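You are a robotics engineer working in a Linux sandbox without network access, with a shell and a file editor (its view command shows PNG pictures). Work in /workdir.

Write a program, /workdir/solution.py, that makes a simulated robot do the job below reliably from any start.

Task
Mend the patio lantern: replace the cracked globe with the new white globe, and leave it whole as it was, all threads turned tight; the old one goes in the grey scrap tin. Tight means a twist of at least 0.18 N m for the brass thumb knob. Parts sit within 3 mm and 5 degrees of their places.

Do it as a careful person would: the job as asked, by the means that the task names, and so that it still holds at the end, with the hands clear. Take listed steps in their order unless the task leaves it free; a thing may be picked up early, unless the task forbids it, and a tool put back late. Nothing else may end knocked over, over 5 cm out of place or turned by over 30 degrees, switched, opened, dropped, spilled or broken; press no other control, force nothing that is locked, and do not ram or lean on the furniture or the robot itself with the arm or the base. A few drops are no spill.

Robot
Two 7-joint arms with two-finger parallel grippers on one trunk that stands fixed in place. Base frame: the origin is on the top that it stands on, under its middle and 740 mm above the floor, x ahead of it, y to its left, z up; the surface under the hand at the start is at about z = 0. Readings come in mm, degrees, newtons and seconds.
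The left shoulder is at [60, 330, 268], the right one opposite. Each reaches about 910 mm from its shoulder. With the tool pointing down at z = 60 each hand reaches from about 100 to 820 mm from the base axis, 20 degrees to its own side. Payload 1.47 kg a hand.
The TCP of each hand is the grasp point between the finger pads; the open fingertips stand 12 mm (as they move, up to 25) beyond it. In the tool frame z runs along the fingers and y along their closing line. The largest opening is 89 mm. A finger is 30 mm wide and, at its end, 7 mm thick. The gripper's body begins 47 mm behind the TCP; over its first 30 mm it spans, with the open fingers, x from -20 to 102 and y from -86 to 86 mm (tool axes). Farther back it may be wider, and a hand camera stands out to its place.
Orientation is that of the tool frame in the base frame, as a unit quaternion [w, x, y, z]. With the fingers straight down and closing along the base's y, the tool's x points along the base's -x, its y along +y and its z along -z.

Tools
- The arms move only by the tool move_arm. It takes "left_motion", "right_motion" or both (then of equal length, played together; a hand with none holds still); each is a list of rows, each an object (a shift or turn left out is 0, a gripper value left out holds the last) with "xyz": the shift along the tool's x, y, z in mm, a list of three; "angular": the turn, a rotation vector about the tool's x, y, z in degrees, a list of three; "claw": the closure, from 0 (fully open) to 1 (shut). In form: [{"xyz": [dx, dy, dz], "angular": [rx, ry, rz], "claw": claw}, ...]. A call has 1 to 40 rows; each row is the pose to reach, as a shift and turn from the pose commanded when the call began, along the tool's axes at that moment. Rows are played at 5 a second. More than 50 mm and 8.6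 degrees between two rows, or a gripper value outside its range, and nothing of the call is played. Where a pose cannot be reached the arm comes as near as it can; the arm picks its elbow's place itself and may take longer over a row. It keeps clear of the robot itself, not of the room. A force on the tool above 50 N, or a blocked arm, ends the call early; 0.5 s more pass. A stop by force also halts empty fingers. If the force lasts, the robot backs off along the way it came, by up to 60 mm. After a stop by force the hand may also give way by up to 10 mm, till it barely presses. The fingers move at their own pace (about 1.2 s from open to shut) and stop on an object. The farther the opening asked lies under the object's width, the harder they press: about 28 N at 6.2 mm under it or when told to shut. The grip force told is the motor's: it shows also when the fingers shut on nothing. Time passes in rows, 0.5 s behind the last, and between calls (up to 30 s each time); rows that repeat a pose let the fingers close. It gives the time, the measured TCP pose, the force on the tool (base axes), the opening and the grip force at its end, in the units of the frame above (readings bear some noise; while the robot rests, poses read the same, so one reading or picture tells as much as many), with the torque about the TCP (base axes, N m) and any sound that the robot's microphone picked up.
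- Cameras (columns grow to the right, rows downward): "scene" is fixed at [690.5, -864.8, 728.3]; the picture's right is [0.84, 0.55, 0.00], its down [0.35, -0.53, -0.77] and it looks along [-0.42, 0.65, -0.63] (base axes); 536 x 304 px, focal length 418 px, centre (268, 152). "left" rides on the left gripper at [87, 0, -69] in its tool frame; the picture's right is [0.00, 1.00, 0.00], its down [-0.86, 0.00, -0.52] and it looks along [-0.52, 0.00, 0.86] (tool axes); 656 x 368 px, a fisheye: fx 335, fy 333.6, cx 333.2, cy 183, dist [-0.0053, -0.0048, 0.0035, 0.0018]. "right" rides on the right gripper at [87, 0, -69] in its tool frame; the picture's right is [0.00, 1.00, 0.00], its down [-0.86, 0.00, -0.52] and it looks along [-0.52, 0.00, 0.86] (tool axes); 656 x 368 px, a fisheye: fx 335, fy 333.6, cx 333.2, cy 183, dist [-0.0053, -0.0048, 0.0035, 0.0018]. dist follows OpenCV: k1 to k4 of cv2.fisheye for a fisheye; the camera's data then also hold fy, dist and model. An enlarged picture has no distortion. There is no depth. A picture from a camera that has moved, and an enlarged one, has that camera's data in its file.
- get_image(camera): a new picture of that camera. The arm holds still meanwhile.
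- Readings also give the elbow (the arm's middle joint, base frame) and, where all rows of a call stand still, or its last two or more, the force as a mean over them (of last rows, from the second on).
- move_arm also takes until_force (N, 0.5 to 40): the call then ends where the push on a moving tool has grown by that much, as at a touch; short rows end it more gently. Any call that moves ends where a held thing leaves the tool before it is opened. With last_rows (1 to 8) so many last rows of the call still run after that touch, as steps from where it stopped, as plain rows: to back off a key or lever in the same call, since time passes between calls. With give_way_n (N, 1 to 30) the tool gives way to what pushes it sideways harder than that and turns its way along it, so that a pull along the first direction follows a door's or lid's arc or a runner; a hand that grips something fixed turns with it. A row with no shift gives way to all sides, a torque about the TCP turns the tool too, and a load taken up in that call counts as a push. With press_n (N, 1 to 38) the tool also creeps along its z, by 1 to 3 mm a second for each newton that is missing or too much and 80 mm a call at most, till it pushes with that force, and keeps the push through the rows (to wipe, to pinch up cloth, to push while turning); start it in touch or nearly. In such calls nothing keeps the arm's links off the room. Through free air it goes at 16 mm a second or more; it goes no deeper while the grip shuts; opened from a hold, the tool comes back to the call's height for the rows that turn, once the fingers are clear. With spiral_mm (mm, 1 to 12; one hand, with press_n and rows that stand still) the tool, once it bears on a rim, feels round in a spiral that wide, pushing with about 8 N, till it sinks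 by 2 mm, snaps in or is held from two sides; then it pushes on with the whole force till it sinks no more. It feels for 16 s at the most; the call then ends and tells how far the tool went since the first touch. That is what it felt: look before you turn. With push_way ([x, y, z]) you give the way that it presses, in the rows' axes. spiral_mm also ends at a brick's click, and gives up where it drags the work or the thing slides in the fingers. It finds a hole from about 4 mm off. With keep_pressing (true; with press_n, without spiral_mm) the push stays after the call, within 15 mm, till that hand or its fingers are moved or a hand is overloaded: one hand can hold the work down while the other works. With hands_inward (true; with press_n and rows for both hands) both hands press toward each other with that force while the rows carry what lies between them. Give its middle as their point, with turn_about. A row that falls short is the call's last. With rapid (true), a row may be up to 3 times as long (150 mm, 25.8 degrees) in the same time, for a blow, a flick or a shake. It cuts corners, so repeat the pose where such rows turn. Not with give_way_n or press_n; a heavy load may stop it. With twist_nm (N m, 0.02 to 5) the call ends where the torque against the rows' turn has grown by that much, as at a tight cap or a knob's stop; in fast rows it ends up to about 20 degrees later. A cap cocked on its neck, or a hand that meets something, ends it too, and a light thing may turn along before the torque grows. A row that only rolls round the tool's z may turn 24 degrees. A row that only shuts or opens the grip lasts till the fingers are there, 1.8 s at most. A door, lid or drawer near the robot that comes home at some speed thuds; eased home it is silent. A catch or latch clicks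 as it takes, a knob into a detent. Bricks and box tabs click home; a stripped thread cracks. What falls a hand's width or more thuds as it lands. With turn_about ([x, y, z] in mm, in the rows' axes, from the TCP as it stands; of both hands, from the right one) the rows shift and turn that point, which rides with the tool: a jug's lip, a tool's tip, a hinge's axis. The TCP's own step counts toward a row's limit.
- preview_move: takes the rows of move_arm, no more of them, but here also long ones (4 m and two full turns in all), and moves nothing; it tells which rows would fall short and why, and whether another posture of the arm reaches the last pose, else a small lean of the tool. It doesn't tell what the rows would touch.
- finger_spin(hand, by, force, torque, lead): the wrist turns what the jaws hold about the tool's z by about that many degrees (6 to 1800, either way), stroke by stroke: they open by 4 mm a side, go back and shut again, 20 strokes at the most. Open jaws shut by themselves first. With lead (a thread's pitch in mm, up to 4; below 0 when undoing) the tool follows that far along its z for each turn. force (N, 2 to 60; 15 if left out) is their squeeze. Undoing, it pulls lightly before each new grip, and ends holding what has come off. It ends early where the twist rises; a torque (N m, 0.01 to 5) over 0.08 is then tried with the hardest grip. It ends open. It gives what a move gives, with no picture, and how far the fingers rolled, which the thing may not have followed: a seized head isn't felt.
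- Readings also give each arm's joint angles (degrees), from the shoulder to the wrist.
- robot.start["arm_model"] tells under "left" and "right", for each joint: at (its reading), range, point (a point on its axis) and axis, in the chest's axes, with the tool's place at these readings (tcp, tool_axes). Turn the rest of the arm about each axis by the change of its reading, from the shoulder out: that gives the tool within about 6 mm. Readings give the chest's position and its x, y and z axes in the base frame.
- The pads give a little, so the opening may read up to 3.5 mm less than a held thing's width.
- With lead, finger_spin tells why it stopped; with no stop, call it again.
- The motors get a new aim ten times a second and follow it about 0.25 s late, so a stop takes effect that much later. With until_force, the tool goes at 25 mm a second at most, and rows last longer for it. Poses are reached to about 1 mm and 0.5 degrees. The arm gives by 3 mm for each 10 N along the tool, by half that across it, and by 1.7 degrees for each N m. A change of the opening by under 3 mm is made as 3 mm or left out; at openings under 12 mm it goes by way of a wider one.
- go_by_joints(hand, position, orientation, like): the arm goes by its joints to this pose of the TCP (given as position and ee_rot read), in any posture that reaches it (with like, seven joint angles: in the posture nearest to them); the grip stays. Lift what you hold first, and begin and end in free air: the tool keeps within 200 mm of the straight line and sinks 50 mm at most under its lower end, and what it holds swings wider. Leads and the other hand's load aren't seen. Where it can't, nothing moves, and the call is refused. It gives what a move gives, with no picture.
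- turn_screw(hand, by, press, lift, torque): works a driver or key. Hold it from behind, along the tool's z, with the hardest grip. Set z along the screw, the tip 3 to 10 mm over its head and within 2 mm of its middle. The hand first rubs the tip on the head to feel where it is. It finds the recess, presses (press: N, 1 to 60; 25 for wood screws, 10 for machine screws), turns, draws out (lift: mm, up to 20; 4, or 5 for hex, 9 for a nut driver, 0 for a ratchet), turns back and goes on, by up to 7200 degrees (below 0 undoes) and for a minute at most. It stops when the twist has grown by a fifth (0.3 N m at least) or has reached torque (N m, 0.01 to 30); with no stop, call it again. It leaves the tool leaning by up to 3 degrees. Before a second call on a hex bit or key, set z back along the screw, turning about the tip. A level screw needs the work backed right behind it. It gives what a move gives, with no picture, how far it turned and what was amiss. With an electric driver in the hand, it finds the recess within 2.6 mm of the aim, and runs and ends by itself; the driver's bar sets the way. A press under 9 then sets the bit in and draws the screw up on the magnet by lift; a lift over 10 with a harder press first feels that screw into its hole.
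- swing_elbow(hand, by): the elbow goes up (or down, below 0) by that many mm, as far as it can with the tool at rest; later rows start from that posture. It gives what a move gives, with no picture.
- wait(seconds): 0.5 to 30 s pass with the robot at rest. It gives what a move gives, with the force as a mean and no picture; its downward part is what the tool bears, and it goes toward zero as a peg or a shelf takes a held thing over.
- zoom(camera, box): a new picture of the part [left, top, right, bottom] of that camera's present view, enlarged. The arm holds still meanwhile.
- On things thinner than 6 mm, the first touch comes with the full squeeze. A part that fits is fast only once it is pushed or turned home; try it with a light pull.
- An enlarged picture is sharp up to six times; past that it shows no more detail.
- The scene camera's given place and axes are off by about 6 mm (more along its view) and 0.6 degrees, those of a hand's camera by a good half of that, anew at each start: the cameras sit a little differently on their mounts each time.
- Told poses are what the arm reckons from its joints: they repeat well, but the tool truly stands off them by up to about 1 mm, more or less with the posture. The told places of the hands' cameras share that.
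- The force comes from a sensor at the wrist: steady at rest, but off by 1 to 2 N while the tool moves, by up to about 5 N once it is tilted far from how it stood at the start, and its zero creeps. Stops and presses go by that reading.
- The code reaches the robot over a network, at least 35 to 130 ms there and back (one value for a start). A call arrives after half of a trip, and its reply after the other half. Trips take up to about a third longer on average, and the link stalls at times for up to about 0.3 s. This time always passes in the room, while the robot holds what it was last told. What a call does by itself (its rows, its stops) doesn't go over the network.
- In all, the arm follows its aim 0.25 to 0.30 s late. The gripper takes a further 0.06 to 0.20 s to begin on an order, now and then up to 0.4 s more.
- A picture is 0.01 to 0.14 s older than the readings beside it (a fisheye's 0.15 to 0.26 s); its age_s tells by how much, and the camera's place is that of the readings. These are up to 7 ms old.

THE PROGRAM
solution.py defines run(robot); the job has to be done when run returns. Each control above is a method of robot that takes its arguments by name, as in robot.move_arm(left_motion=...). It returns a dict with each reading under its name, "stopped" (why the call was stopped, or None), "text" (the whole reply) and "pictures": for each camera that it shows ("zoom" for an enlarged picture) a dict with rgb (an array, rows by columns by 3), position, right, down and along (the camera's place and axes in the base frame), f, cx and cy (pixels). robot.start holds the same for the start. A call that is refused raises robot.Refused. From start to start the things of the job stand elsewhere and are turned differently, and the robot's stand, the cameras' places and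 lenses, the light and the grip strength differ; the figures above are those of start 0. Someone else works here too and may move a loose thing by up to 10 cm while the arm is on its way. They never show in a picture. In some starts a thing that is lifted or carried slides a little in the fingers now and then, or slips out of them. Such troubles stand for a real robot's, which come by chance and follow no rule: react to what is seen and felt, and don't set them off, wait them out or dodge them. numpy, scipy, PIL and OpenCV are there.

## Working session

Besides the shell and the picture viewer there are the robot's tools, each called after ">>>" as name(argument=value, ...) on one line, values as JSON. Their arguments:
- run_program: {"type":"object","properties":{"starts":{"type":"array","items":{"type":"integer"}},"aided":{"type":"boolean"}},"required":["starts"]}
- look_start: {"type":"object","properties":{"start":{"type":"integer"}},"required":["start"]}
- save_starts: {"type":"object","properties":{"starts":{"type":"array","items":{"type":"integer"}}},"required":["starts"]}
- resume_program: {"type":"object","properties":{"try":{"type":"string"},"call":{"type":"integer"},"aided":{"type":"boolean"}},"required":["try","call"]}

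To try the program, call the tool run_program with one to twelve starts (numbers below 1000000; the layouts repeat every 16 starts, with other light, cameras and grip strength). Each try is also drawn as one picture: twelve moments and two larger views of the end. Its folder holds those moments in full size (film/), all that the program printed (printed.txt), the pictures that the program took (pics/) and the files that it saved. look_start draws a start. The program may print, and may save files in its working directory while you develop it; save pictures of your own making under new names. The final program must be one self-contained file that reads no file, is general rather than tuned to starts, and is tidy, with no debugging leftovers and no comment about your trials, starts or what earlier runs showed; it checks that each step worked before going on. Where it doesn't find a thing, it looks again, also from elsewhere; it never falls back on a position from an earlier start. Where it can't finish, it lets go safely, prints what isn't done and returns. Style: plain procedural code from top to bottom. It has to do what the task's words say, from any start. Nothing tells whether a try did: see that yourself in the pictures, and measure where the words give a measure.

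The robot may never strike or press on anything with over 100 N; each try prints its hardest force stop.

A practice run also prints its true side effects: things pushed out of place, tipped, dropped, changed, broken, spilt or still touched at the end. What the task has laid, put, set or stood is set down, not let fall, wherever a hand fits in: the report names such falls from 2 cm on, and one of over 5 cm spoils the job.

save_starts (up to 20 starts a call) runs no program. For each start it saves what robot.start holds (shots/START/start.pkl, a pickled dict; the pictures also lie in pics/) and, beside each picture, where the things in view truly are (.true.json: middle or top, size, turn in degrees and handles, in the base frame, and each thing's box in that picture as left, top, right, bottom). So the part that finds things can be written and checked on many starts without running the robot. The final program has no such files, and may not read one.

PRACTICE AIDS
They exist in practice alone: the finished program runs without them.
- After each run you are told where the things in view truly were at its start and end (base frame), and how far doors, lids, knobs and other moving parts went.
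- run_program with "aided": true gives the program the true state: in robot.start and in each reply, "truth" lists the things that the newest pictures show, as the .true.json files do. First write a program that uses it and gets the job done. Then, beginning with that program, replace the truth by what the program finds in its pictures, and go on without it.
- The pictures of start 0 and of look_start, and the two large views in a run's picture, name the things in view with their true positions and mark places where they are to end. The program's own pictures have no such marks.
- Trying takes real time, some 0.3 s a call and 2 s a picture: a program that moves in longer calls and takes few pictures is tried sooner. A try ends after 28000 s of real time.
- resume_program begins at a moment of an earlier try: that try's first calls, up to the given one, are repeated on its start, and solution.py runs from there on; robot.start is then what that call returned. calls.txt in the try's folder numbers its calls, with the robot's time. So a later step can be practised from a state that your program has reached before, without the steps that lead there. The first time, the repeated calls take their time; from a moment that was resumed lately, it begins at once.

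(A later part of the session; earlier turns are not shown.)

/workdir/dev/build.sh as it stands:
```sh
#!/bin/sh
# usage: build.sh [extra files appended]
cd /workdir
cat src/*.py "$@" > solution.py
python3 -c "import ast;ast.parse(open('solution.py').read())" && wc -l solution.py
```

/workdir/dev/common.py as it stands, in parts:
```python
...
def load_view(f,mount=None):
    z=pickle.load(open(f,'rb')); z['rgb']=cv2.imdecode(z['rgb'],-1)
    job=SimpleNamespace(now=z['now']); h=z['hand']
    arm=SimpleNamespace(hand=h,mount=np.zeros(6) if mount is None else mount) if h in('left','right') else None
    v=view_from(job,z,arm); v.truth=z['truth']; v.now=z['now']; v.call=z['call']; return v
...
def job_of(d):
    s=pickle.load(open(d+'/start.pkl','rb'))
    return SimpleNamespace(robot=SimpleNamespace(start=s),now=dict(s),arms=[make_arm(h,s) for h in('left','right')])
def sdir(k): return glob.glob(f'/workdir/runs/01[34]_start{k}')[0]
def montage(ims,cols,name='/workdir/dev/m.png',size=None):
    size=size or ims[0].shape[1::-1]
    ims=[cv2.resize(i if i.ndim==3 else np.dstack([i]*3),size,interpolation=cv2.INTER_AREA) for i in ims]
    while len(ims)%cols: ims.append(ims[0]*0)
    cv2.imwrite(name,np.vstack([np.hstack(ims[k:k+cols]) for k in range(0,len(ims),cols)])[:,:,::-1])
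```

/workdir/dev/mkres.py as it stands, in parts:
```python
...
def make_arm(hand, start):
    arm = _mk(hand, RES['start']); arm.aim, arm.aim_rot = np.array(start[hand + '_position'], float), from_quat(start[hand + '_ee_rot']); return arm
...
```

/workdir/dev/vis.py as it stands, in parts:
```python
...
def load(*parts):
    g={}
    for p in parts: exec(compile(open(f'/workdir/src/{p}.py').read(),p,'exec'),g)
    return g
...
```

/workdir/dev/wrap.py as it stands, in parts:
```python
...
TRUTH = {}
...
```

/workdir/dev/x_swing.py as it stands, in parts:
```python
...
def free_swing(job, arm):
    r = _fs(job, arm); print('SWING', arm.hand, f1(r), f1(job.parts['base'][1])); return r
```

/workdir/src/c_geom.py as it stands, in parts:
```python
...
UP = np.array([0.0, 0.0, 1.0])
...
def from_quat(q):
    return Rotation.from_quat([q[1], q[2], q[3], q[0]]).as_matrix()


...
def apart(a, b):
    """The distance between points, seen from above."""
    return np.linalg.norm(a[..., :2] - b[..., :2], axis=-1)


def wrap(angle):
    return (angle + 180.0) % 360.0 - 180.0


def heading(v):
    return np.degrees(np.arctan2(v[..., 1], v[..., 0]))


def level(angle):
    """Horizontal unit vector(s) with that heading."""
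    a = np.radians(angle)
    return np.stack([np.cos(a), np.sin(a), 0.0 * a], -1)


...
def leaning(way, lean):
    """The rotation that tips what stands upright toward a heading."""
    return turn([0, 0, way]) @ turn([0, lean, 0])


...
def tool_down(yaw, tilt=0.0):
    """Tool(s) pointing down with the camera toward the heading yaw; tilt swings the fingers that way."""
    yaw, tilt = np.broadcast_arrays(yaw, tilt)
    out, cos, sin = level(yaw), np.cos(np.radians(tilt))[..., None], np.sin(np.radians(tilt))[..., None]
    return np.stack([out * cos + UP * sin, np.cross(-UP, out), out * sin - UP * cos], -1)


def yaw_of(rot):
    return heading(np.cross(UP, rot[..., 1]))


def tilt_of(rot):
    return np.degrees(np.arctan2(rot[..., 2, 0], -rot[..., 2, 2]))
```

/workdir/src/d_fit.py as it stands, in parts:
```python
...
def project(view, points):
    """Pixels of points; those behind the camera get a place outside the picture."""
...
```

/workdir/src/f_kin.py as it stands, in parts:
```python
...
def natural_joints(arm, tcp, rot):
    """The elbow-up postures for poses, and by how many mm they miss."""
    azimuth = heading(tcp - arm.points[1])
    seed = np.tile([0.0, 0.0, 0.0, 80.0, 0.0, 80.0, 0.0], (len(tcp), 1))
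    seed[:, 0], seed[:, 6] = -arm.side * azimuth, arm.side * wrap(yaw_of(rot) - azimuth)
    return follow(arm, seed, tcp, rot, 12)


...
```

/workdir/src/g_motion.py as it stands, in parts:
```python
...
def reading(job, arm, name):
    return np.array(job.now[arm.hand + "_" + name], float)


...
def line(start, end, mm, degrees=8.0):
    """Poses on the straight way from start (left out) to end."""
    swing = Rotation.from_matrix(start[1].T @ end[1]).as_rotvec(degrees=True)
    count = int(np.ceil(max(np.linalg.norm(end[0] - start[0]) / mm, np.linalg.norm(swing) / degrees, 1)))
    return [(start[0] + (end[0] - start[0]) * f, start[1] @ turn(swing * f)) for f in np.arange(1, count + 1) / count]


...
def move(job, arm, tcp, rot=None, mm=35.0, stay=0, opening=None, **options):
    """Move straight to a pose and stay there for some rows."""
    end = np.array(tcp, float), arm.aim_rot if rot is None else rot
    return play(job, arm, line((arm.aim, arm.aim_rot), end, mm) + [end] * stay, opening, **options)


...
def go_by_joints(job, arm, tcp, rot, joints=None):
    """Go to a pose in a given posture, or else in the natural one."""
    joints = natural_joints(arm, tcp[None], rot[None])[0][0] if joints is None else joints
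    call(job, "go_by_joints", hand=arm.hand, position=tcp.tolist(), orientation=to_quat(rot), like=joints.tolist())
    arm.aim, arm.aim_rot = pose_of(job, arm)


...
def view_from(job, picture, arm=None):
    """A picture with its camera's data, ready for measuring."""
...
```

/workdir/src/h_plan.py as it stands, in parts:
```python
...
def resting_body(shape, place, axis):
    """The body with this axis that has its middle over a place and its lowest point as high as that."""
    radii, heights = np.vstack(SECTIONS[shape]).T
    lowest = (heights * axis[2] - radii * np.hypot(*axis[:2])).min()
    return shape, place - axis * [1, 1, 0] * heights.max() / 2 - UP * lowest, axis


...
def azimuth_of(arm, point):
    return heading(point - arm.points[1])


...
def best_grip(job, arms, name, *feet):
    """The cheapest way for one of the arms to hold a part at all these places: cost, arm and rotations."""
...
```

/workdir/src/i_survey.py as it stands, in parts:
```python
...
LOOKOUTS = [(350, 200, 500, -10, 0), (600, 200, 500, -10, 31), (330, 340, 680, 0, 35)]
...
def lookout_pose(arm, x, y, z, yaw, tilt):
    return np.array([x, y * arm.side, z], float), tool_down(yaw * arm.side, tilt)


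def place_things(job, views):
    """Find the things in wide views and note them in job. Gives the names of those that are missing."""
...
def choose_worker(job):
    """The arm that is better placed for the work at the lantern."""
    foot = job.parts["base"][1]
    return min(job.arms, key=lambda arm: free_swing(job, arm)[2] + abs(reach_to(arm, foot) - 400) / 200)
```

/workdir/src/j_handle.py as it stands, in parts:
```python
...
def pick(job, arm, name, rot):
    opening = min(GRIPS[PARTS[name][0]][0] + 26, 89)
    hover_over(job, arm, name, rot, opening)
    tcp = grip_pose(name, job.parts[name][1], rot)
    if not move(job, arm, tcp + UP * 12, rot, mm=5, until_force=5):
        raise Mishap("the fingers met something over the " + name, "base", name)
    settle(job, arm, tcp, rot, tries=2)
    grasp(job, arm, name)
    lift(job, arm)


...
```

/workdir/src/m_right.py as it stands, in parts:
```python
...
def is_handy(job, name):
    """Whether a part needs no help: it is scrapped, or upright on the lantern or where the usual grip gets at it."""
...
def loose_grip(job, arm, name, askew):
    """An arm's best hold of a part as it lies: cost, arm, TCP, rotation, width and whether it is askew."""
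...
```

```bash
cd /workdir && grep -n "def hand_balls" -A22 src/*.py | cut -c1-150; cat dev/common.py | cut -c1-200; python3 - <<'E'
import json, numpy as np
for i in [286,310,312,340,342,370,372,396,398,426,428,451,454,477,479,502,504,511]:
    j=json.load(open('/workdir/runs/072_start8423/pics/%03d_zoom.json'%i))
    r=np.array(j['right']); al=np.array(j['along']); dn=np.array(j['down'])
    x=-0.52*al-0.86*dn; z=0.86*al-0.52*dn
    tcp=np.array(j['position'])-87*x+69*z
    print(i,np.round(tcp,1),np.round(x,2),np.round(z,2))
E
```

```text
src/f_kin.py:79:def hand_balls(opening):
src/f_kin.py-80-    """Balls (x, y, z, radius in the tool frame) that cover gripper and camera; fingers first."""
src/f_kin.py-81-    y, tip = opening / 2, tip_reach(opening)
src/f_kin.py-82-    balls = [(x, s * (y + 4), tip - 8, 8) for x in (-8, 8) for s in (-1, 1)]
src/f_kin.py-83-    balls += [(0, s * (y + 6), tip - 32, 16) for s in (-1, 1)] + [(0, s * (y + 20), tip - 62, 22) for s in (-1, 1)]
src/f_kin.py-84-    balls += [(0, s * 28, -95, 42) for s in (-1, 1)] + [(0, 0, -135, 50), (87, 0, -72, 24), (68, 0, -105, 30)]
src/f_kin.py-85-    return np.array(balls, float)
import sys,pickle,glob,os,time; sys.path.insert(0,'/workdir/dev')
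for _p in sorted(glob.glob('/workdir/src/*.py')): exec(compile(open(_p).read(),_p,'exec'))
np.set_printoptions(precision=1,suppress=True,linewidth=200)
NAMES={'lantern base':'base','new white globe':'globe','cracked globe':'globe','wire guard':'guard','lantern hood':'hood','brass thumb knob':'knob'}
def load_view(f,mount=None):
    z=pickle.load(open(f,'rb')); z['rgb']=cv2.imdecode(z['rgb'],-1)
    job=SimpleNamespace(now=z['now']); h=z['hand']
    arm=SimpleNamespace(hand=h,mount=np.zeros(6) if mount is None else mount) if h in('left','right') else None
    v=view_from(job,z,arm); v.truth=z['truth']; v.now=z['now']; v.call=z['call']; return v
def views_of(d): return [load_view(f) for f in sorted(glob.glob(d+'/v*.pkl'))]
def job_of(d):
    s=pickle.load(open(d+'/start.pkl','rb'))
    return SimpleNamespace(robot=SimpleNamespace(start=s),now=dict(s),arms=[make_arm(h,s) for h in('left','right')])
def sdir(k): return glob.glob(f'/workdir/runs/01[34]_start{k}')[0]
def montage(ims,cols,name='/workdir/dev/m.png',size=None):
    size=size or ims[0].shape[1::-1]
    ims=[cv2.resize(i if i.ndim==3 else np.dstack([i]*3),size,interpolation=cv2.INTER_AREA) for i in ims]
    while len(ims)%cols: ims.append(ims[0]*0)
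    cv2.imwrite(name,np.vstack([np.hstack(ims[k:k+cols]) for k in range(0,len(ims),cols)])[:,:,::-1])
286 [514.4 201.8  53.7] [ 0.86 -0.51 -0.  ] [ 0.    0.01 -1.  ]
310 [438.5 257.  230.7] [ 0.99 -0.19  0.  ] [ 0.  0. -1.]
312 [506.1 186.2  54. ] [ 0.68 -0.74  0.  ] [ 0.  0. -1.]
340 [438.9 257.6 230. ] [ 0.99 -0.19  0.01] [ 0.01  0.   -1.01]
342 [505.9 186.4  53.8] [ 0.67 -0.75  0.  ] [ 0. -0. -1.]
370 [439.2 255.7 231.6] [ 0.99 -0.19  0.01] [ 0.01  0.   -1.  ]
372 [505.8 185.6  54.4] [ 0.67 -0.74 -0.  ] [ 0.  0. -1.]
396 [437.9 256.4 231.5] [ 0.99 -0.19  0.01] [ 0.01  0.01 -1.  ]
398 [494.2 177.4  53.9] [ 0.66 -0.76  0.  ] [ 0.01  0.   -1.  ]
426 [439.  256.8 230.8] [ 0.99 -0.19  0.  ] [ 0.  0. -1.]
428 [493.8 177.7  53.5] [ 0.66 -0.76  0.  ] [ 0.    0.   -1.01]
451 [439.1 256.6 231.8] [ 0.99 -0.19  0.01] [ 0.01  0.01 -1.01]
454 [482.4 170.6  53.8] [ 0.41 -0.92 -0.  ] [ 0.  0. -1.]
477 [439.6 256.6 231.9] [ 0.99 -0.19 -0.  ] [-0. -0. -1.]
479 [470.3 166.1  54. ] [ 0.4  -0.92 -0.  ] [-0.    0.   -1.01]
502 [439.2 255.9 230.9] [ 0.99 -0.19  0.01] [ 0.01  0.   -1.01]
504 [455.1 157.8  53.6] [ 0.11 -1.   -0.01] [ 0.    0.01 -1.  ]
511 [442.  255.7 188.6] [-0.57  0.83 -0.01] [ 0.01 -0.   -1.  ]
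```

View /workdir/runs/072_start8423/film/05_256s.png

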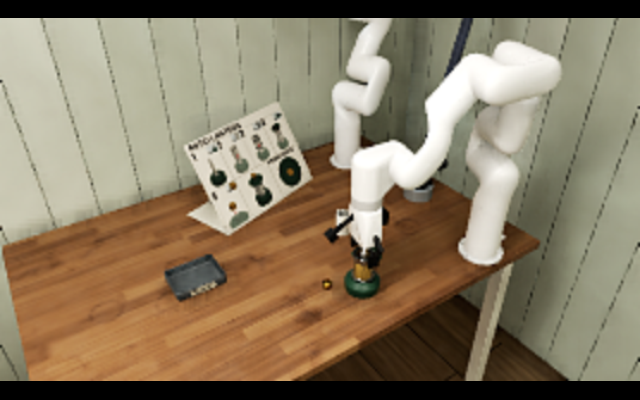

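```bash
cd /workdir && cat > dev/x_back.py <<'E'

def run(robot):
    start = dict(robot.start); start['pictures'] = {h: robot.get_image(camera=h)['pictures'][h] for h in ('left', 'right')}
    robot.start = start
    job = SimpleNamespace(robot=robot, now=dict(start), active=None, risen=0.0, arms=[make_arm(h, start) for h in ('left', 'right')])
    robot.get_image(camera='scene')
    def show():
        for n, t in TRUTH.items(): print('TRUE', n, t.get('centre'), t.get('yaw'), t.get('tilt'))
    show()
    if start['t'] > 900: return
    arm = job.arms[0]; L = np.array(TRUTH['lantern base']['centre']) * [1, 1, 0]
    print('at', arm.aim, apart(arm.aim, L), yaw_of(arm.aim_rot), heading(arm.aim - L))
    b = heading(arm.aim - L)
    def probe(d, yaw, bearing):
        rot = tool_down(bearing + yaw); p = L + level(bearing) * d
        move(job, arm, p + UP * 58, rot, stay=2)
        f0 = reading(job, arm, 'wrist_force')
        ok = move(job, arm, p + UP * 29, mm=1.5, until_force=3)
        print('PROBE d %.0f yaw %.0f ok %s z %.1f' % (d, yaw, ok, reading(job, arm, 'position')[2]), reading(job, arm, 'wrist_force') - f0, reading(job, arm, 'wrist_torque') * 1000, job.now['stopped'])
        if not ok and yaw == 0 and d < 95:
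            pic = robot.get_image(camera='scene')['pictures']['scene']; v = view_from(job, pic); c = project(v, (p + UP * 120)[None])[0]
            robot.zoom(camera='scene', box=[c[0] - 60, c[1] - 60, c[0] + 60, c[1] + 60])
        move(job, arm, p + UP * 58, mm=5)
    for d in (94, 97, 100, 103): probe(d, 0, b)
    for yaw in (-15, -30, -45, 15, 30, 45): probe(94, yaw, b)
    robot.get_image(camera='scene'); show()
    # side view of the left hand from the right one
    move(job, arm, arm.aim + UP * 200)
    move(job, arm, np.array([480., 60, 260]), tool_down(0.0), stay=2)
    other = job.arms[1]
    print('right', other.aim, yaw_of(other.aim_rot))
    for pose in ((np.array([480., -200, 330]), tool_down(-90.0, -50)),):
        try:
            go_by_joints(job, other, *pose)
        except Mishap as e: print(e)
        robot.get_image(camera='right')
    pic = robot.get_image(camera='scene')['pictures']['scene']; v = view_from(job, pic); c = project(v, (arm.aim + UP * 90)[None])[0]
    robot.zoom(camera='scene', box=[c[0] - 50, c[1] - 50, c[0] + 50, c[1] + 50])
E
sh dev/build.sh dev/x_back.py dev/wrap.py
```

```text
2010 solution.py
```

>>> resume_program(try="runs/072_start8423", call=246, aided=true)

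```text
start 8423: the program ran to its end; ended at 470 s after 42 calls; force stops 0; side effects: none; picture: runs/073_start8423/film.png
truly, at the start (base frame, mm): lantern base middle [437.0, 253.0, 74.0], turned 43.0 degrees; new white globe middle [337.0, 26.0, 35.0], turned 20.0 degrees; wire guard middle [437.0, 253.0, 82.0], turned 43.0 degrees; lantern hood middle [437.0, 253.0, 131.0], turned 43.0 degrees; brass thumb knob middle [437.0, 253.0, 151.0], turned 43.0 degrees; cracked globe middle [437.0, 253.0, 79.0], turned 43.0 degrees; lantern scrap top [800.0, -20.0, 4.0], turned 180.0 degrees; lantern leaflet middle [472.0, -314.0, 133.0], turned -161.0 degrees
truly, at the end (base frame, mm): lantern base middle [440.0, 255.0, 74.0], turned 52.0 degrees; new white globe middle [439.0, 255.0, 79.0], turned 56.0 degrees; wire guard middle [440.0, 254.0, 82.0], turned 57.0 degrees; lantern hood middle [439.0, 255.0, 131.0], turned 88.0 degrees; brass thumb knob middle [515.0, 200.0, 10.0], turned -101.0 degrees; cracked globe middle [802.0, -20.0, 39.0], turned 83.0 degrees; lantern scrap top [800.0, -20.0, 4.0], turned 180.0 degrees; lantern leaflet middle [472.0, -314.0, 133.0], turned -161.0 degrees; grey scrap tin middle [800.0, -20.0, 15.0], turned 180.0 degrees
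```

```bash
cd /workdir; d=$(ls -dt runs/* | head -1); echo $d; cut -c1-220 $d/log.txt; ls $d/pics
```

```text
runs/073_start8423
TRUE lantern base [440.0, 255.0, 74.0] 52.0 0
TRUE new white globe [439.0, 255.0, 79.0] 56.0 0
TRUE wire guard [440.0, 254.0, 82.0] 57.0 0
TRUE lantern hood [441.0, 255.0, 131.0] 87.0 0
TRUE brass thumb knob [515.0, 200.0, 10.0] -101.0 0
TRUE cracked globe [802.0, -20.0, 39.0] 83.0 0
TRUE lantern scrap None 180.0 None
TRUE grey scrap tin [800.0, -20.0, 15.0] 180.0 0
at [514.8 201.2  52.6] 92.13837419881033 -30.74154940709516 -35.72562693707014
PROBE d 94 yaw 0 ok False z 41.4 [0.1 0.  0.4] [10. 10.  0.] stopped in row 14 (left hand): the force on the tool changed by as much as was asked; the commanded pose now lies on the row's line, as far along as the tool g
PROBE d 97 yaw 0 ok False z 41.6 [0.1 0.  0.5] [-10.  40.   0.] stopped in row 13 (left hand): the force on the tool changed by as much as was asked; the commanded pose now lies on the row's line, as far along as the too
PROBE d 100 yaw 0 ok True z 29.1 [ 0.  -0.1  0.1] [ 10. -20.   0.] None
PROBE d 103 yaw 0 ok True z 29.0 [ 0.1 -0.1  0.1] [ 0. 10.  0.] None
PROBE d 94 yaw -15 ok False z 41.3 [-0.2 -0.2  0.5] [40. 10.  0.] stopped in row 14 (left hand): the force on the tool changed by as much as was asked; the commanded pose now lies on the row's line, as far along as the t
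PROBE d 94 yaw -30 ok False z 41.5 [-0.3 -0.2  0.4] [40.  0. 10.] stopped in row 14 (left hand): the force on the tool changed by as much as was asked; the commanded pose now lies on the row's line, as far along as the t
PROBE d 94 yaw -45 ok True z 28.8 [-0.1 -0.1  0.1] [10.  0.  0.] None
PROBE d 94 yaw 15 ok False z 41.5 [ 0.  -0.1  0.3] [10. 60. 10.] stopped in row 14 (left hand): the force on the tool changed by as much as was asked; the commanded pose now lies on the row's line, as far along as the to
PROBE d 94 yaw 30 ok False z 41.5 [0.1 0.2 0.7] [-30.  50.  10.] stopped in row 14 (left hand): the force on the tool changed by as much as was asked; the commanded pose now lies on the row's line, as far along as the to
PROBE d 94 yaw 45 ok True z 29.1 [0.  0.1 0.2] [ 0. 40.  0.] None
TRUE lantern base [440.0, 255.0, 74.0] 52.0 0
TRUE new white globe [439.0, 255.0, 79.0] 56.0 0
TRUE wire guard [440.0, 254.0, 82.0] 57.0 0
TRUE lantern hood [439.0, 255.0, 131.0] 88.0 0
TRUE brass thumb knob [515.0, 200.0, 10.0] -101.0 0
TRUE cracked globe [802.0, -20.0, 39.0] 83.0 0
TRUE lantern scrap None 180.0 None
TRUE grey scrap tin [800.0, -20.0, 15.0] 180.0 0
right [ 330.8 -339.6  679.8] -0.10940931348569459
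287_zoom.json
287_zoom.png
288_left.json
288_left.png
289_right.json
289_right.png
290_scene.json
290_scene.png
293_scene.json
293_scene.png
294_zoom.json
294_zoom.png
325_scene.json
325_scene.png
329_right.json
329_right.png
330_scene.json
330_scene.png
331_zoom.json
331_zoom.png
```

```bash
cd /workdir && sh dev/build.sh && cmp solution.py bak/solution_071.py && echo restored; python3 - <<'E'
import cv2, numpy as np
d='runs/073_start8423/pics/'
ims=[cv2.imread(d+n) for n in ('294_zoom.png','331_zoom.png','329_right.png')]
print([i.shape for i in ims])
ims=[cv2.resize(i,(int(i.shape[1]*420/i.shape[0]),420)) for i in ims]
cv2.imwrite('dev/m.png',np.hstack(ims))
E
```

```text
1935 solution.py
restored
[(304, 536, 3), (304, 536, 3), (368, 656, 3)]
```

View /workdir/dev/m.png

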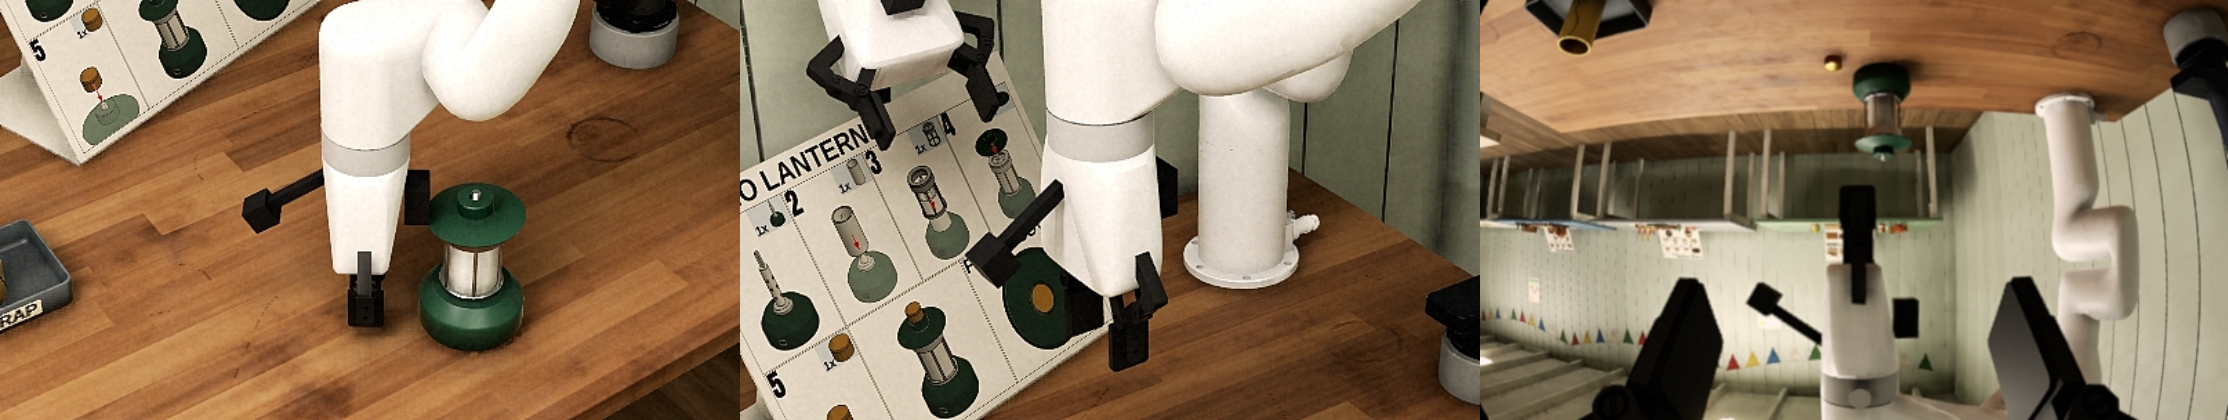

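```bash
cd /workdir && cat > dev/bx.py <<'E'
exec(open('/workdir/dev/common.py').read())
F=sorted(glob.glob('/workdir/runs/073_start8423/v*.pkl')); print([os.path.basename(f) for f in F])
ims=[]
for f in F:
    v=load_view(f)
    if not (f.endswith('zoom.pkl') or f==[x for x in F if x.endswith('right.pkl')][-1]): continue
    tcp=np.array(v.now['left_position']); rot=from_quat(v.now['left_ee_rot'])
    C=np.array([(x,y,z) for x in(-55,-35) for y in(-17,17) for z in(-80,-122)],float)
    P=project(v,tcp+C@rot.T); c=P.mean(0); h=70 if f.endswith('zoom.pkl') else 45; s=250/h
    M=np.array([[s,0,250-s*c[0]],[0,s,250-s*c[1]]]); im=cv2.warpAffine(np.clip(v.rgb.astype(float)**0.6*9.2,0,255).astype(np.uint8),M,(500,500),flags=cv2.INTER_CUBIC)
    Q=(P-c)*s+250
    for i in range(8):
        for b in(1,2,4):
            if not i&b: cv2.line(im,tuple(Q[i].astype(int).tolist()),tuple(Q[i|b].astype(int).tolist()),(255,0,0),1)
    ims.append(im)
montage(ims,len(ims))
E
python3 dev/bx.py; sed -n 55,85p src/f_kin.py; grep -n "hand_balls" src/*.py; grep -n "def choose_worker" -A16 src/*.py
```

```text
['v000_left.pkl', 'v001_right.pkl', 'v002_scene.pkl', 'v003_scene.pkl', 'v004_zoom.pkl', 'v005_scene.pkl', 'v006_right.pkl', 'v007_scene.pkl', 'v008_zoom.pkl']
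    centres += [elbow, elbow + 55 * arm.side * axes[:, 3]]
    centres += [knee + f * (wrist - knee) for f in (0.2, 0.4, 0.6, 0.8, 1.0)] + [(wrist + flange) / 2, flange]
    return np.stack(centres, 1), np.array([65, 58, 60, 65, 60, 70, 90, 70, 75, 55, 60, 70, 70, 65, 55.0])


def natural_joints(arm, tcp, rot):
    """The elbow-up postures for poses, and by how many mm they miss."""
    azimuth = heading(tcp - arm.points[1])
    seed = np.tile([0.0, 0.0, 0.0, 80.0, 0.0, 80.0, 0.0], (len(tcp), 1))
    seed[:, 0], seed[:, 6] = -arm.side * azimuth, arm.side * wrap(yaw_of(rot) - azimuth)
    return follow(arm, seed, tcp, rot, 12)


def drift_of(arm, joints):
    """How far, in mm, the arm in these postures is from its natural ones; and those."""
    natural, _ = natural_joints(arm, *forward(arm, joints)[2:])
    return np.linalg.norm(link_balls(arm, joints)[0] - link_balls(arm, natural)[0], axis=-1).max(1), natural


def is_flipped(joints):
    """Whether the elbow or the wrist has gone through its straight position."""
    return joints[3] < 12 or joints[5] < -10 or abs(joints[4]) > 130


def hand_balls(opening):
    """Balls (x, y, z, radius in the tool frame) that cover gripper and camera; fingers first."""
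    y, tip = opening / 2, tip_reach(opening)
    balls = [(x, s * (y + 4), tip - 8, 8) for x in (-8, 8) for s in (-1, 1)]
    balls += [(0, s * (y + 6), tip - 32, 16) for s in (-1, 1)] + [(0, s * (y + 20), tip - 62, 22) for s in (-1, 1)]
    balls += [(0, s * 28, -95, 42) for s in (-1, 1)] + [(0, 0, -135, 50), (87, 0, -72, 24), (68, 0, -105, 30)]
    return np.array(balls, float)
src/f_kin.py:79:def hand_balls(opening):
src/h_plan.py:86:    local = np.vstack([load, hand_balls(opening)])
src/h_plan.py:92:    other_hand = hand_balls(89.0)
src/m_right.py:51:    balls, wrists = hand_balls(opening), wrap(yaw_of(rots) - azimuth_of(arm, foot))
src/i_survey.py:62:def choose_worker(job):
src/i_survey.py-63-    """The arm that is better placed for the work at the lantern."""
src/i_survey.py-64-    foot = job.parts["base"][1]
src/i_survey.py-65-    return min(job.arms, key=lambda arm: free_swing(job, arm)[2] + abs(reach_to(arm, foot) - 400) / 200)
```

View /workdir/dev/m.png

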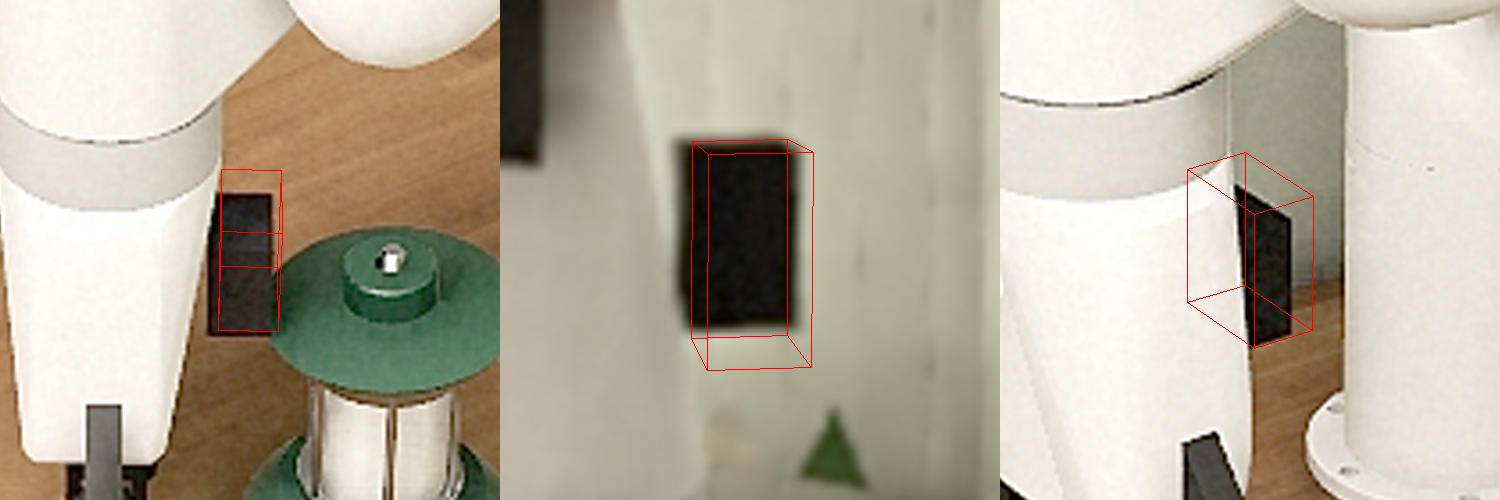

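```bash
cd /workdir && python3 - <<'E'
p='src/f_kin.py'; s=open(p).read()
s=s.replace("""(87, 0, -72, 24), (68, 0, -105, 30)]
""","""(87, 0, -72, 24), (68, 0, -105, 30)]
    balls += [(-44, 0, z, 22) for z in (-90, -110)]    # the box on the gripper's back
""");open(p,'w').write(s)
p='src/j_handle.py'; s=open(p).read()
a="""    if not move(job, arm, tcp + UP * 12, rot, mm=5, until_force=5):
"""
assert a in s
s=s.replace(a,"""    if not move(job, arm, tcp + UP * 4, rot, mm=5, until_force=5):
        arm.balks += [(tcp, rot)] * 2
""");open(p,'w').write(s)
E
cat > dev/bx2.py <<'E'
exec(open('/workdir/dev/common.py').read())
k=int(sys.argv[1]); d=sdir(k)
job=job_of(d); F=sorted(glob.glob(d+'/v*.pkl'))
for a in job.arms: a.balks=[]
place_things(job,[load_view(f) for f in F[:6]])
for a in job.arms:
    a.aim,a.aim_rot=lookout_pose(a,*LOOKOUTS[-1]); job.now[a.hand+'_joint angles']=natural_joints(a,a.aim[None],a.aim_rot[None])[0][0]
new=hand_balls; old=lambda o:new(o)[:-2]
out=[]
for name,hb in (('old',old),('new',new)):
    hand_balls=hb
    w=job.worker=job.active=choose_worker(job); L=job.parts['base'][1]; s='%2d %s %s swing %s'%(k,name,w.hand,np.array(free_swing(job,w)))
    for n,feet in (('hood',[L+UP*121]),('guard',[L+UP*44]),('old globe',[L+UP*44,job.tin[1]+UP*4]),('new globe',[job.parts['new globe'][1],L+UP*44])):
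        c,a,r=best_grip(job,[w],n,*feet); s+=' | %s %.1f %s'%(n[:3],c,[(int(round(tilt_of(x))),int(round(wrap(yaw_of(x)-azimuth_of(a,f))))) for x,f in zip(r,feet)])
    s+=' handy %s'%is_handy(job,'new globe')
    keep=job.parts['knob']; res=[]
    for dist,axis in ((64,UP),(80,UP),(94,UP),(104,UP),(115,UP),(64,None),(90,None)):
        cs=[];h=0
        for b in range(0,360,60):
            job.parts['knob']=resting_body('knob',L+level(b)*dist,axis if axis is not None else leaning(b+50,87)[:,2])
            if is_handy(job,'knob'): h+=1; continue
            cs.append(min(loose_grip(job,a,'knob',q)[0] for a in job.arms for q in (False,True)))
        res.append('%d%s:h%d %s'%(dist,'u' if axis is not None else 'l',h,'%.0f/%.0f'%(np.median(cs),max(cs)) if cs else '-'))
    job.parts['knob']=keep
    out.append(s+'\n        '+'  '.join(res))
print('\n'.join(out))
E
nproc; seq 0 15 | OMP_NUM_THREADS=1 OPENBLAS_NUM_THREADS=1 timeout 500 xargs -P $(nproc) -n1 python3 dev/bx2.py 2>&1 | cut -c1-220
```

```text
2
 0 old right swing [-135.   135.    -3.5] | hoo 0.0 [(0, 0)] | gua 0.0 [(0, 0)] | old 0.0 [(0, 0), (0, 0)] | new 0.0 [(0, 0), (0, 0)] handy True
        64u:h0 7/60  80u:h0 1/7  94u:h5 1/1  104u:h6 -  115u:h6 -  64l:h0 17/49  90l:h0 5/10
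 0 new right swing [-135.   135.    -3.5] | hoo 0.0 [(0, 0)] | gua 0.0 [(0, 0)] | old 0.0 [(0, 0), (0, 0)] | new 0.0 [(0, 0), (0, 0)] handy True
        64u:h0 8/64  80u:h0 2/8  94u:h0 1/2  104u:h6 -  115u:h6 -  64l:h0 18/65  90l:h0 5/10
 1 old right swing [-135.   135.    -3.5] | hoo 0.0 [(0, 0)] | gua 0.0 [(0, 0)] | old 0.0 [(0, 0), (0, 0)] | new 2.2 [(40, 0), (40, -30)] handy True
        64u:h0 11/153  80u:h0 5/105  94u:h3 6/86  104u:h5 59/59  115u:h4 20/38  64l:h0 21/147  90l:h0 13/96
 1 new right swing [-135.   135.    -3.5] | hoo 0.0 [(0, 0)] | gua 0.0 [(0, 0)] | old 0.0 [(0, 0), (0, 0)] | new 2.2 [(40, 0), (40, -30)] handy True
        64u:h0 23/170  80u:h0 6/105  94u:h0 1/86  104u:h4 41/79  115u:h4 23/43  64l:h0 27/173  90l:h0 13/115
 2 old left swing [-135.   135.    -3.5] | hoo 0.0 [(0, 0)] | gua 0.0 [(0, 0)] | old 1.9 [(30, -45), (30, 0)] | new 0.0 [(0, 0), (0, 0)] handy True
        64u:h0 7/32  80u:h0 1/7  94u:h5 3/3  104u:h6 -  115u:h6 -  64l:h0 17/43  90l:h0 6/16
 2 new left swing [-135.   135.    -3.5] | hoo 0.0 [(0, 0)] | gua 0.0 [(0, 0)] | old 1.9 [(30, -45), (30, 0)] | new 0.0 [(0, 0), (0, 0)] handy True
        64u:h0 8/32  80u:h0 2/7  94u:h0 1/3  104u:h6 -  115u:h6 -  64l:h0 18/55  90l:h0 6/16
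 3 old right swing [-135.   135.    -3.5] | hoo 0.0 [(0, 0)] | gua 0.0 [(0, 0)] | old 0.0 [(0, 0), (0, 0)] | new 0.0 [(0, 0), (0, 0)] handy True
        64u:h0 11/100  80u:h0 4/53  94u:h3 5/27  104u:h3 5/22  115u:h3 5/46  64l:h0 21/103  90l:h0 10/22
 3 new right swing [-135.   135.    -3.5] | hoo 0.0 [(0, 0)] | gua 0.0 [(0, 0)] | old 0.0 [(0, 0), (0, 0)] | new 0.0 [(0, 0), (0, 0)] handy True
        64u:h0 13/105  80u:h0 6/53  94u:h0 3/27  104u:h2 5/22  115u:h2 4/46  64l:h0 26/103  90l:h0 11/40
 4 old right swing [-135.   135.    -3.5] | hoo 0.0 [(0, 0)] | gua 0.0 [(0, 0)] | old 0.0 [(0, 0), (0, 0)] | new 0.0 [(0, 0), (0, 0)] handy True
        64u:h0 9/21  80u:h0 2/5  94u:h5 1/1  104u:h6 -  115u:h6 -  64l:h0 19/21  90l:h0 9/13
 4 new right swing [-135.   135.    -3.5] | hoo 0.0 [(0, 0)] | gua 0.0 [(0, 0)] | old 0.0 [(0, 0), (0, 0)] | new 0.0 [(0, 0), (0, 0)] handy True
        64u:h0 16/34  80u:h0 4/6  94u:h0 1/8  104u:h6 -  115u:h6 -  64l:h0 25/60  90l:h0 9/13
 5 old right swing [-135.   135.    -3.5] | hoo 0.0 [(0, 0)] | gua 0.0 [(0, 0)] | old 0.0 [(0, 0), (0, 0)] | new 0.0 [(0, 0), (0, 0)] handy True
        64u:h0 9/40  80u:h0 3/18  94u:h3 1/10  104u:h5 12/12  115u:h5 9/9  64l:h0 20/57  90l:h0 11/25
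 5 new right swing [-135.   135.    -3.5] | hoo 0.0 [(0, 0)] | gua 0.0 [(0, 0)] | old 0.0 [(0, 0), (0, 0)] | new 0.0 [(0, 0), (0, 0)] handy True
        64u:h0 9/77  80u:h0 3/25  94u:h0 1/10  104u:h3 0/12  115u:h5 9/9  64l:h0 20/84  90l:h0 12/25
 6 old left swing [-135.   135.    -3.5] | hoo 0.0 [(0, 0)] | gua 0.0 [(0, 0)] | old 1.9 [(30, -45), (30, 0)] | new 0.0 [(0, -15), (0, 0)] handy True
        64u:h0 7/11  80u:h0 2/5  94u:h4 17/32  104u:h5 36/36  115u:h5 54/54  64l:h0 18/21  90l:h0 8/26
 6 new left swing [-135.   135.    -3.5] | hoo 0.0 [(0, 0)] | gua 0.0 [(0, 0)] | old 1.9 [(30, -45), (30, 0)] | new 0.1 [(0, 0), (0, 0)] handy True
        64u:h0 10/31  80u:h0 3/10  94u:h0 1/33  104u:h5 43/43  115u:h5 54/54  64l:h0 20/58  90l:h0 8/26
 7 old left swing [-135.   135.    -3.5] | hoo 0.0 [(0, 0)] | gua 0.0 [(0, 0)] | old 1.7 [(30, -45), (30, 0)] | new 0.0 [(0, 0), (0, 0)] handy True
        64u:h0 7/11  80u:h0 1/5  94u:h5 2/2  104u:h6 -  115u:h6 -  64l:h0 17/21  90l:h0 5/11
 7 new left swing [-135.   135.    -3.5] | hoo 0.0 [(0, 0)] | gua 0.0 [(0, 0)] | old 1.7 [(30, -45), (30, 0)] | new 0.0 [(0, 0), (0, 0)] handy True
        64u:h0 8/12  80u:h0 2/6  94u:h0 1/3  104u:h6 -  115u:h6 -  64l:h0 18/22  90l:h0 5/11
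 8 old right swing [-135.   135.    -3.3] | hoo 0.7 [(0, 0)] | gua 0.9 [(20, -120)] | old 1.2 [(20, -120), (20, -15)] | new 1.2 [(20, -45), (20, -120)] handy True
        64u:h0 14/147  80u:h0 5/115  94u:h2 2/142  104u:h3 2/163  115u:h3 2/158  64l:h0 24/118  90l:h0 14/150
 8 new right swing [-135.   135.    -3.3] | hoo 0.7 [(0, 0)] | gua 0.9 [(20, -120)] | old 1.2 [(20, -120), (20, -15)] | new 1.2 [(20, -45), (20, -120)] handy True
        64u:h0 23/147  80u:h0 7/115  94u:h0 2/142  104u:h2 2/163  115u:h3 2/182  64l:h0 31/147  90l:h0 14/150
 9 old right swing [-135.   135.    -3.5] | hoo 0.0 [(0, 0)] | gua 0.0 [(0, 0)] | old 0.0 [(0, 0), (0, 0)] | new 0.1 [(10, 0), (10, 0)] handy True
        64u:h0 7/13  80u:h0 1/7  94u:h5 3/3  104u:h5 1/1  115u:h6 -  64l:h0 17/23  90l:h0 6/9
 9 new right swing [-135.   135.    -3.5] | hoo 0.0 [(0, 0)] | gua 0.0 [(0, 0)] | old 0.0 [(0, 0), (0, 0)] | new 0.1 [(10, 0), (10, 0)] handy True
        64u:h0 8/13  80u:h0 2/7  94u:h0 1/3  104u:h5 1/1  115u:h6 -  64l:h0 18/46  90l:h0 6/9
10 old right swing [-135.   135.    -3.5] | hoo 0.0 [(0, 0)] | gua 0.0 [(0, 0)] | old 0.0 [(0, 0), (0, 0)] | new 0.5 [(20, 0), (20, 0)] handy True
        64u:h0 7/15  80u:h0 1/10  94u:h5 3/3  104u:h5 1/1  115u:h6 -  64l:h0 17/33  90l:h0 7/15
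10 new right swing [-135.   135.    -3.5] | hoo 0.0 [(0, 0)] | gua 0.0 [(0, 0)] | old 0.0 [(0, 0), (0, 0)] | new 0.5 [(20, 0), (20, 0)] handy True
        64u:h0 8/81  80u:h0 2/28  94u:h0 1/5  104u:h5 1/1  115u:h6 -  64l:h0 20/71  90l:h0 7/16
11 old right swing [-135.   135.    -3.5] | hoo 0.0 [(0, 0)] | gua 0.0 [(0, 0)] | old 1.2 [(30, -30), (30, 0)] | new 0.0 [(0, 0), (0, 0)] handy True
        64u:h0 7/11  80u:h0 1/5  94u:h5 4/4  104u:h6 -  115u:h6 -  64l:h0 17/21  90l:h0 7/14
11 new right swing [-135.   135.    -3.5] | hoo 0.0 [(0, 0)] | gua 0.0 [(0, 0)] | old 1.2 [(30, -30), (30, 0)] | new 0.0 [(0, 0), (0, 0)] handy True
        64u:h0 8/38  80u:h0 2/7  94u:h0 1/5  104u:h5 1/1  115u:h6 -  64l:h0 18/57  90l:h0 7/14
12 old right swing [-135.   135.    -3.5] | hoo 0.0 [(0, 0)] | gua 0.0 [(0, 0)] | old 0.8 [(20, -75), (20, 0)] | new 3.2 [(20, 135), (20, -75)] handy True
        64u:h0 7/11  80u:h0 1/6  94u:h4 5/5  104u:h4 2/2  115u:h4 2/2  64l:h0 17/22  90l:h0 5/18
12 new right swing [-135.   135.    -3.5] | hoo 0.0 [(0, 0)] | gua 0.0 [(0, 0)] | old 0.8 [(20, -75), (20, 0)] | new 3.2 [(20, 135), (20, -75)] handy True
        64u:h0 8/37  80u:h0 2/10  94u:h0 1/5  104u:h4 2/2  115u:h4 2/2  64l:h0 18/57  90l:h0 5/18
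13 old right swing [-135.   135.    -3.5] | hoo 0.0 [(0, 0)] | gua 0.2 [(0, 0)] | old 0.3 [(0, 0), (0, 0)] | new 3.2 [(40, -135), (40, -75)] handy True
        64u:h0 11/124  80u:h0 5/66  94u:h3 8/61  104u:h3 8/68  115u:h3 7/47  64l:h0 21/104  90l:h0 10/36
13 new right swing [-135.   135.    -3.5] | hoo 0.0 [(0, 0)] | gua 0.2 [(0, 0)] | old 0.3 [(0, 0), (0, 0)] | new 3.2 [(40, -135), (40, -75)] handy True
        64u:h0 18/133  80u:h0 7/66  94u:h0 3/61  104u:h2 7/68  115u:h2 6/47  64l:h0 33/104  90l:h0 12/61
14 old left swing [-135.   135.    -3.5] | hoo 0.0 [(0, 0)] | gua 0.0 [(0, 0)] | old 1.9 [(30, -30), (30, 0)] | new 0.0 [(0, 0), (0, 0)] handy True
        64u:h0 7/11  80u:h0 1/5  94u:h5 1/1  104u:h6 -  115u:h6 -  64l:h0 17/21  90l:h0 5/10
14 new left swing [-135.   135.    -3.5] | hoo 0.0 [(0, 0)] | gua 0.0 [(0, 0)] | old 1.9 [(30, -30), (30, 0)] | new 0.0 [(0, 0), (0, 0)] handy True
        64u:h0 8/12  80u:h0 2/6  94u:h0 1/2  104u:h6 -  115u:h6 -  64l:h0 18/23  90l:h0 5/10
15 old right swing [-135.   135.     1.2] | hoo 8.2 [(0, 15)] | gua 0.2 [(10, 0)] | old 0.2 [(10, 0), (10, 0)] | new 0.2 [(10, 0), (10, 0)] handy True
        64u:h0 65/226  80u:h0 12/192  94u:h1 7/210  104u:h3 10/160  115u:h3 8/107  64l:h0 58/241  90l:h0 12/224
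15 new right swing [-135.   135.     1.2] | hoo 8.2 [(0, 15)] | gua 0.2 [(10, 0)] | old 0.2 [(10, 0), (10, 0)] | new 0.2 [(10, 0), (10, 0)] handy True
        64u:h0 69/226  80u:h0 12/192  94u:h0 6/210  104u:h2 7/160  115u:h3 8/107  64l:h0 65/266  90l:h0 12/224
```

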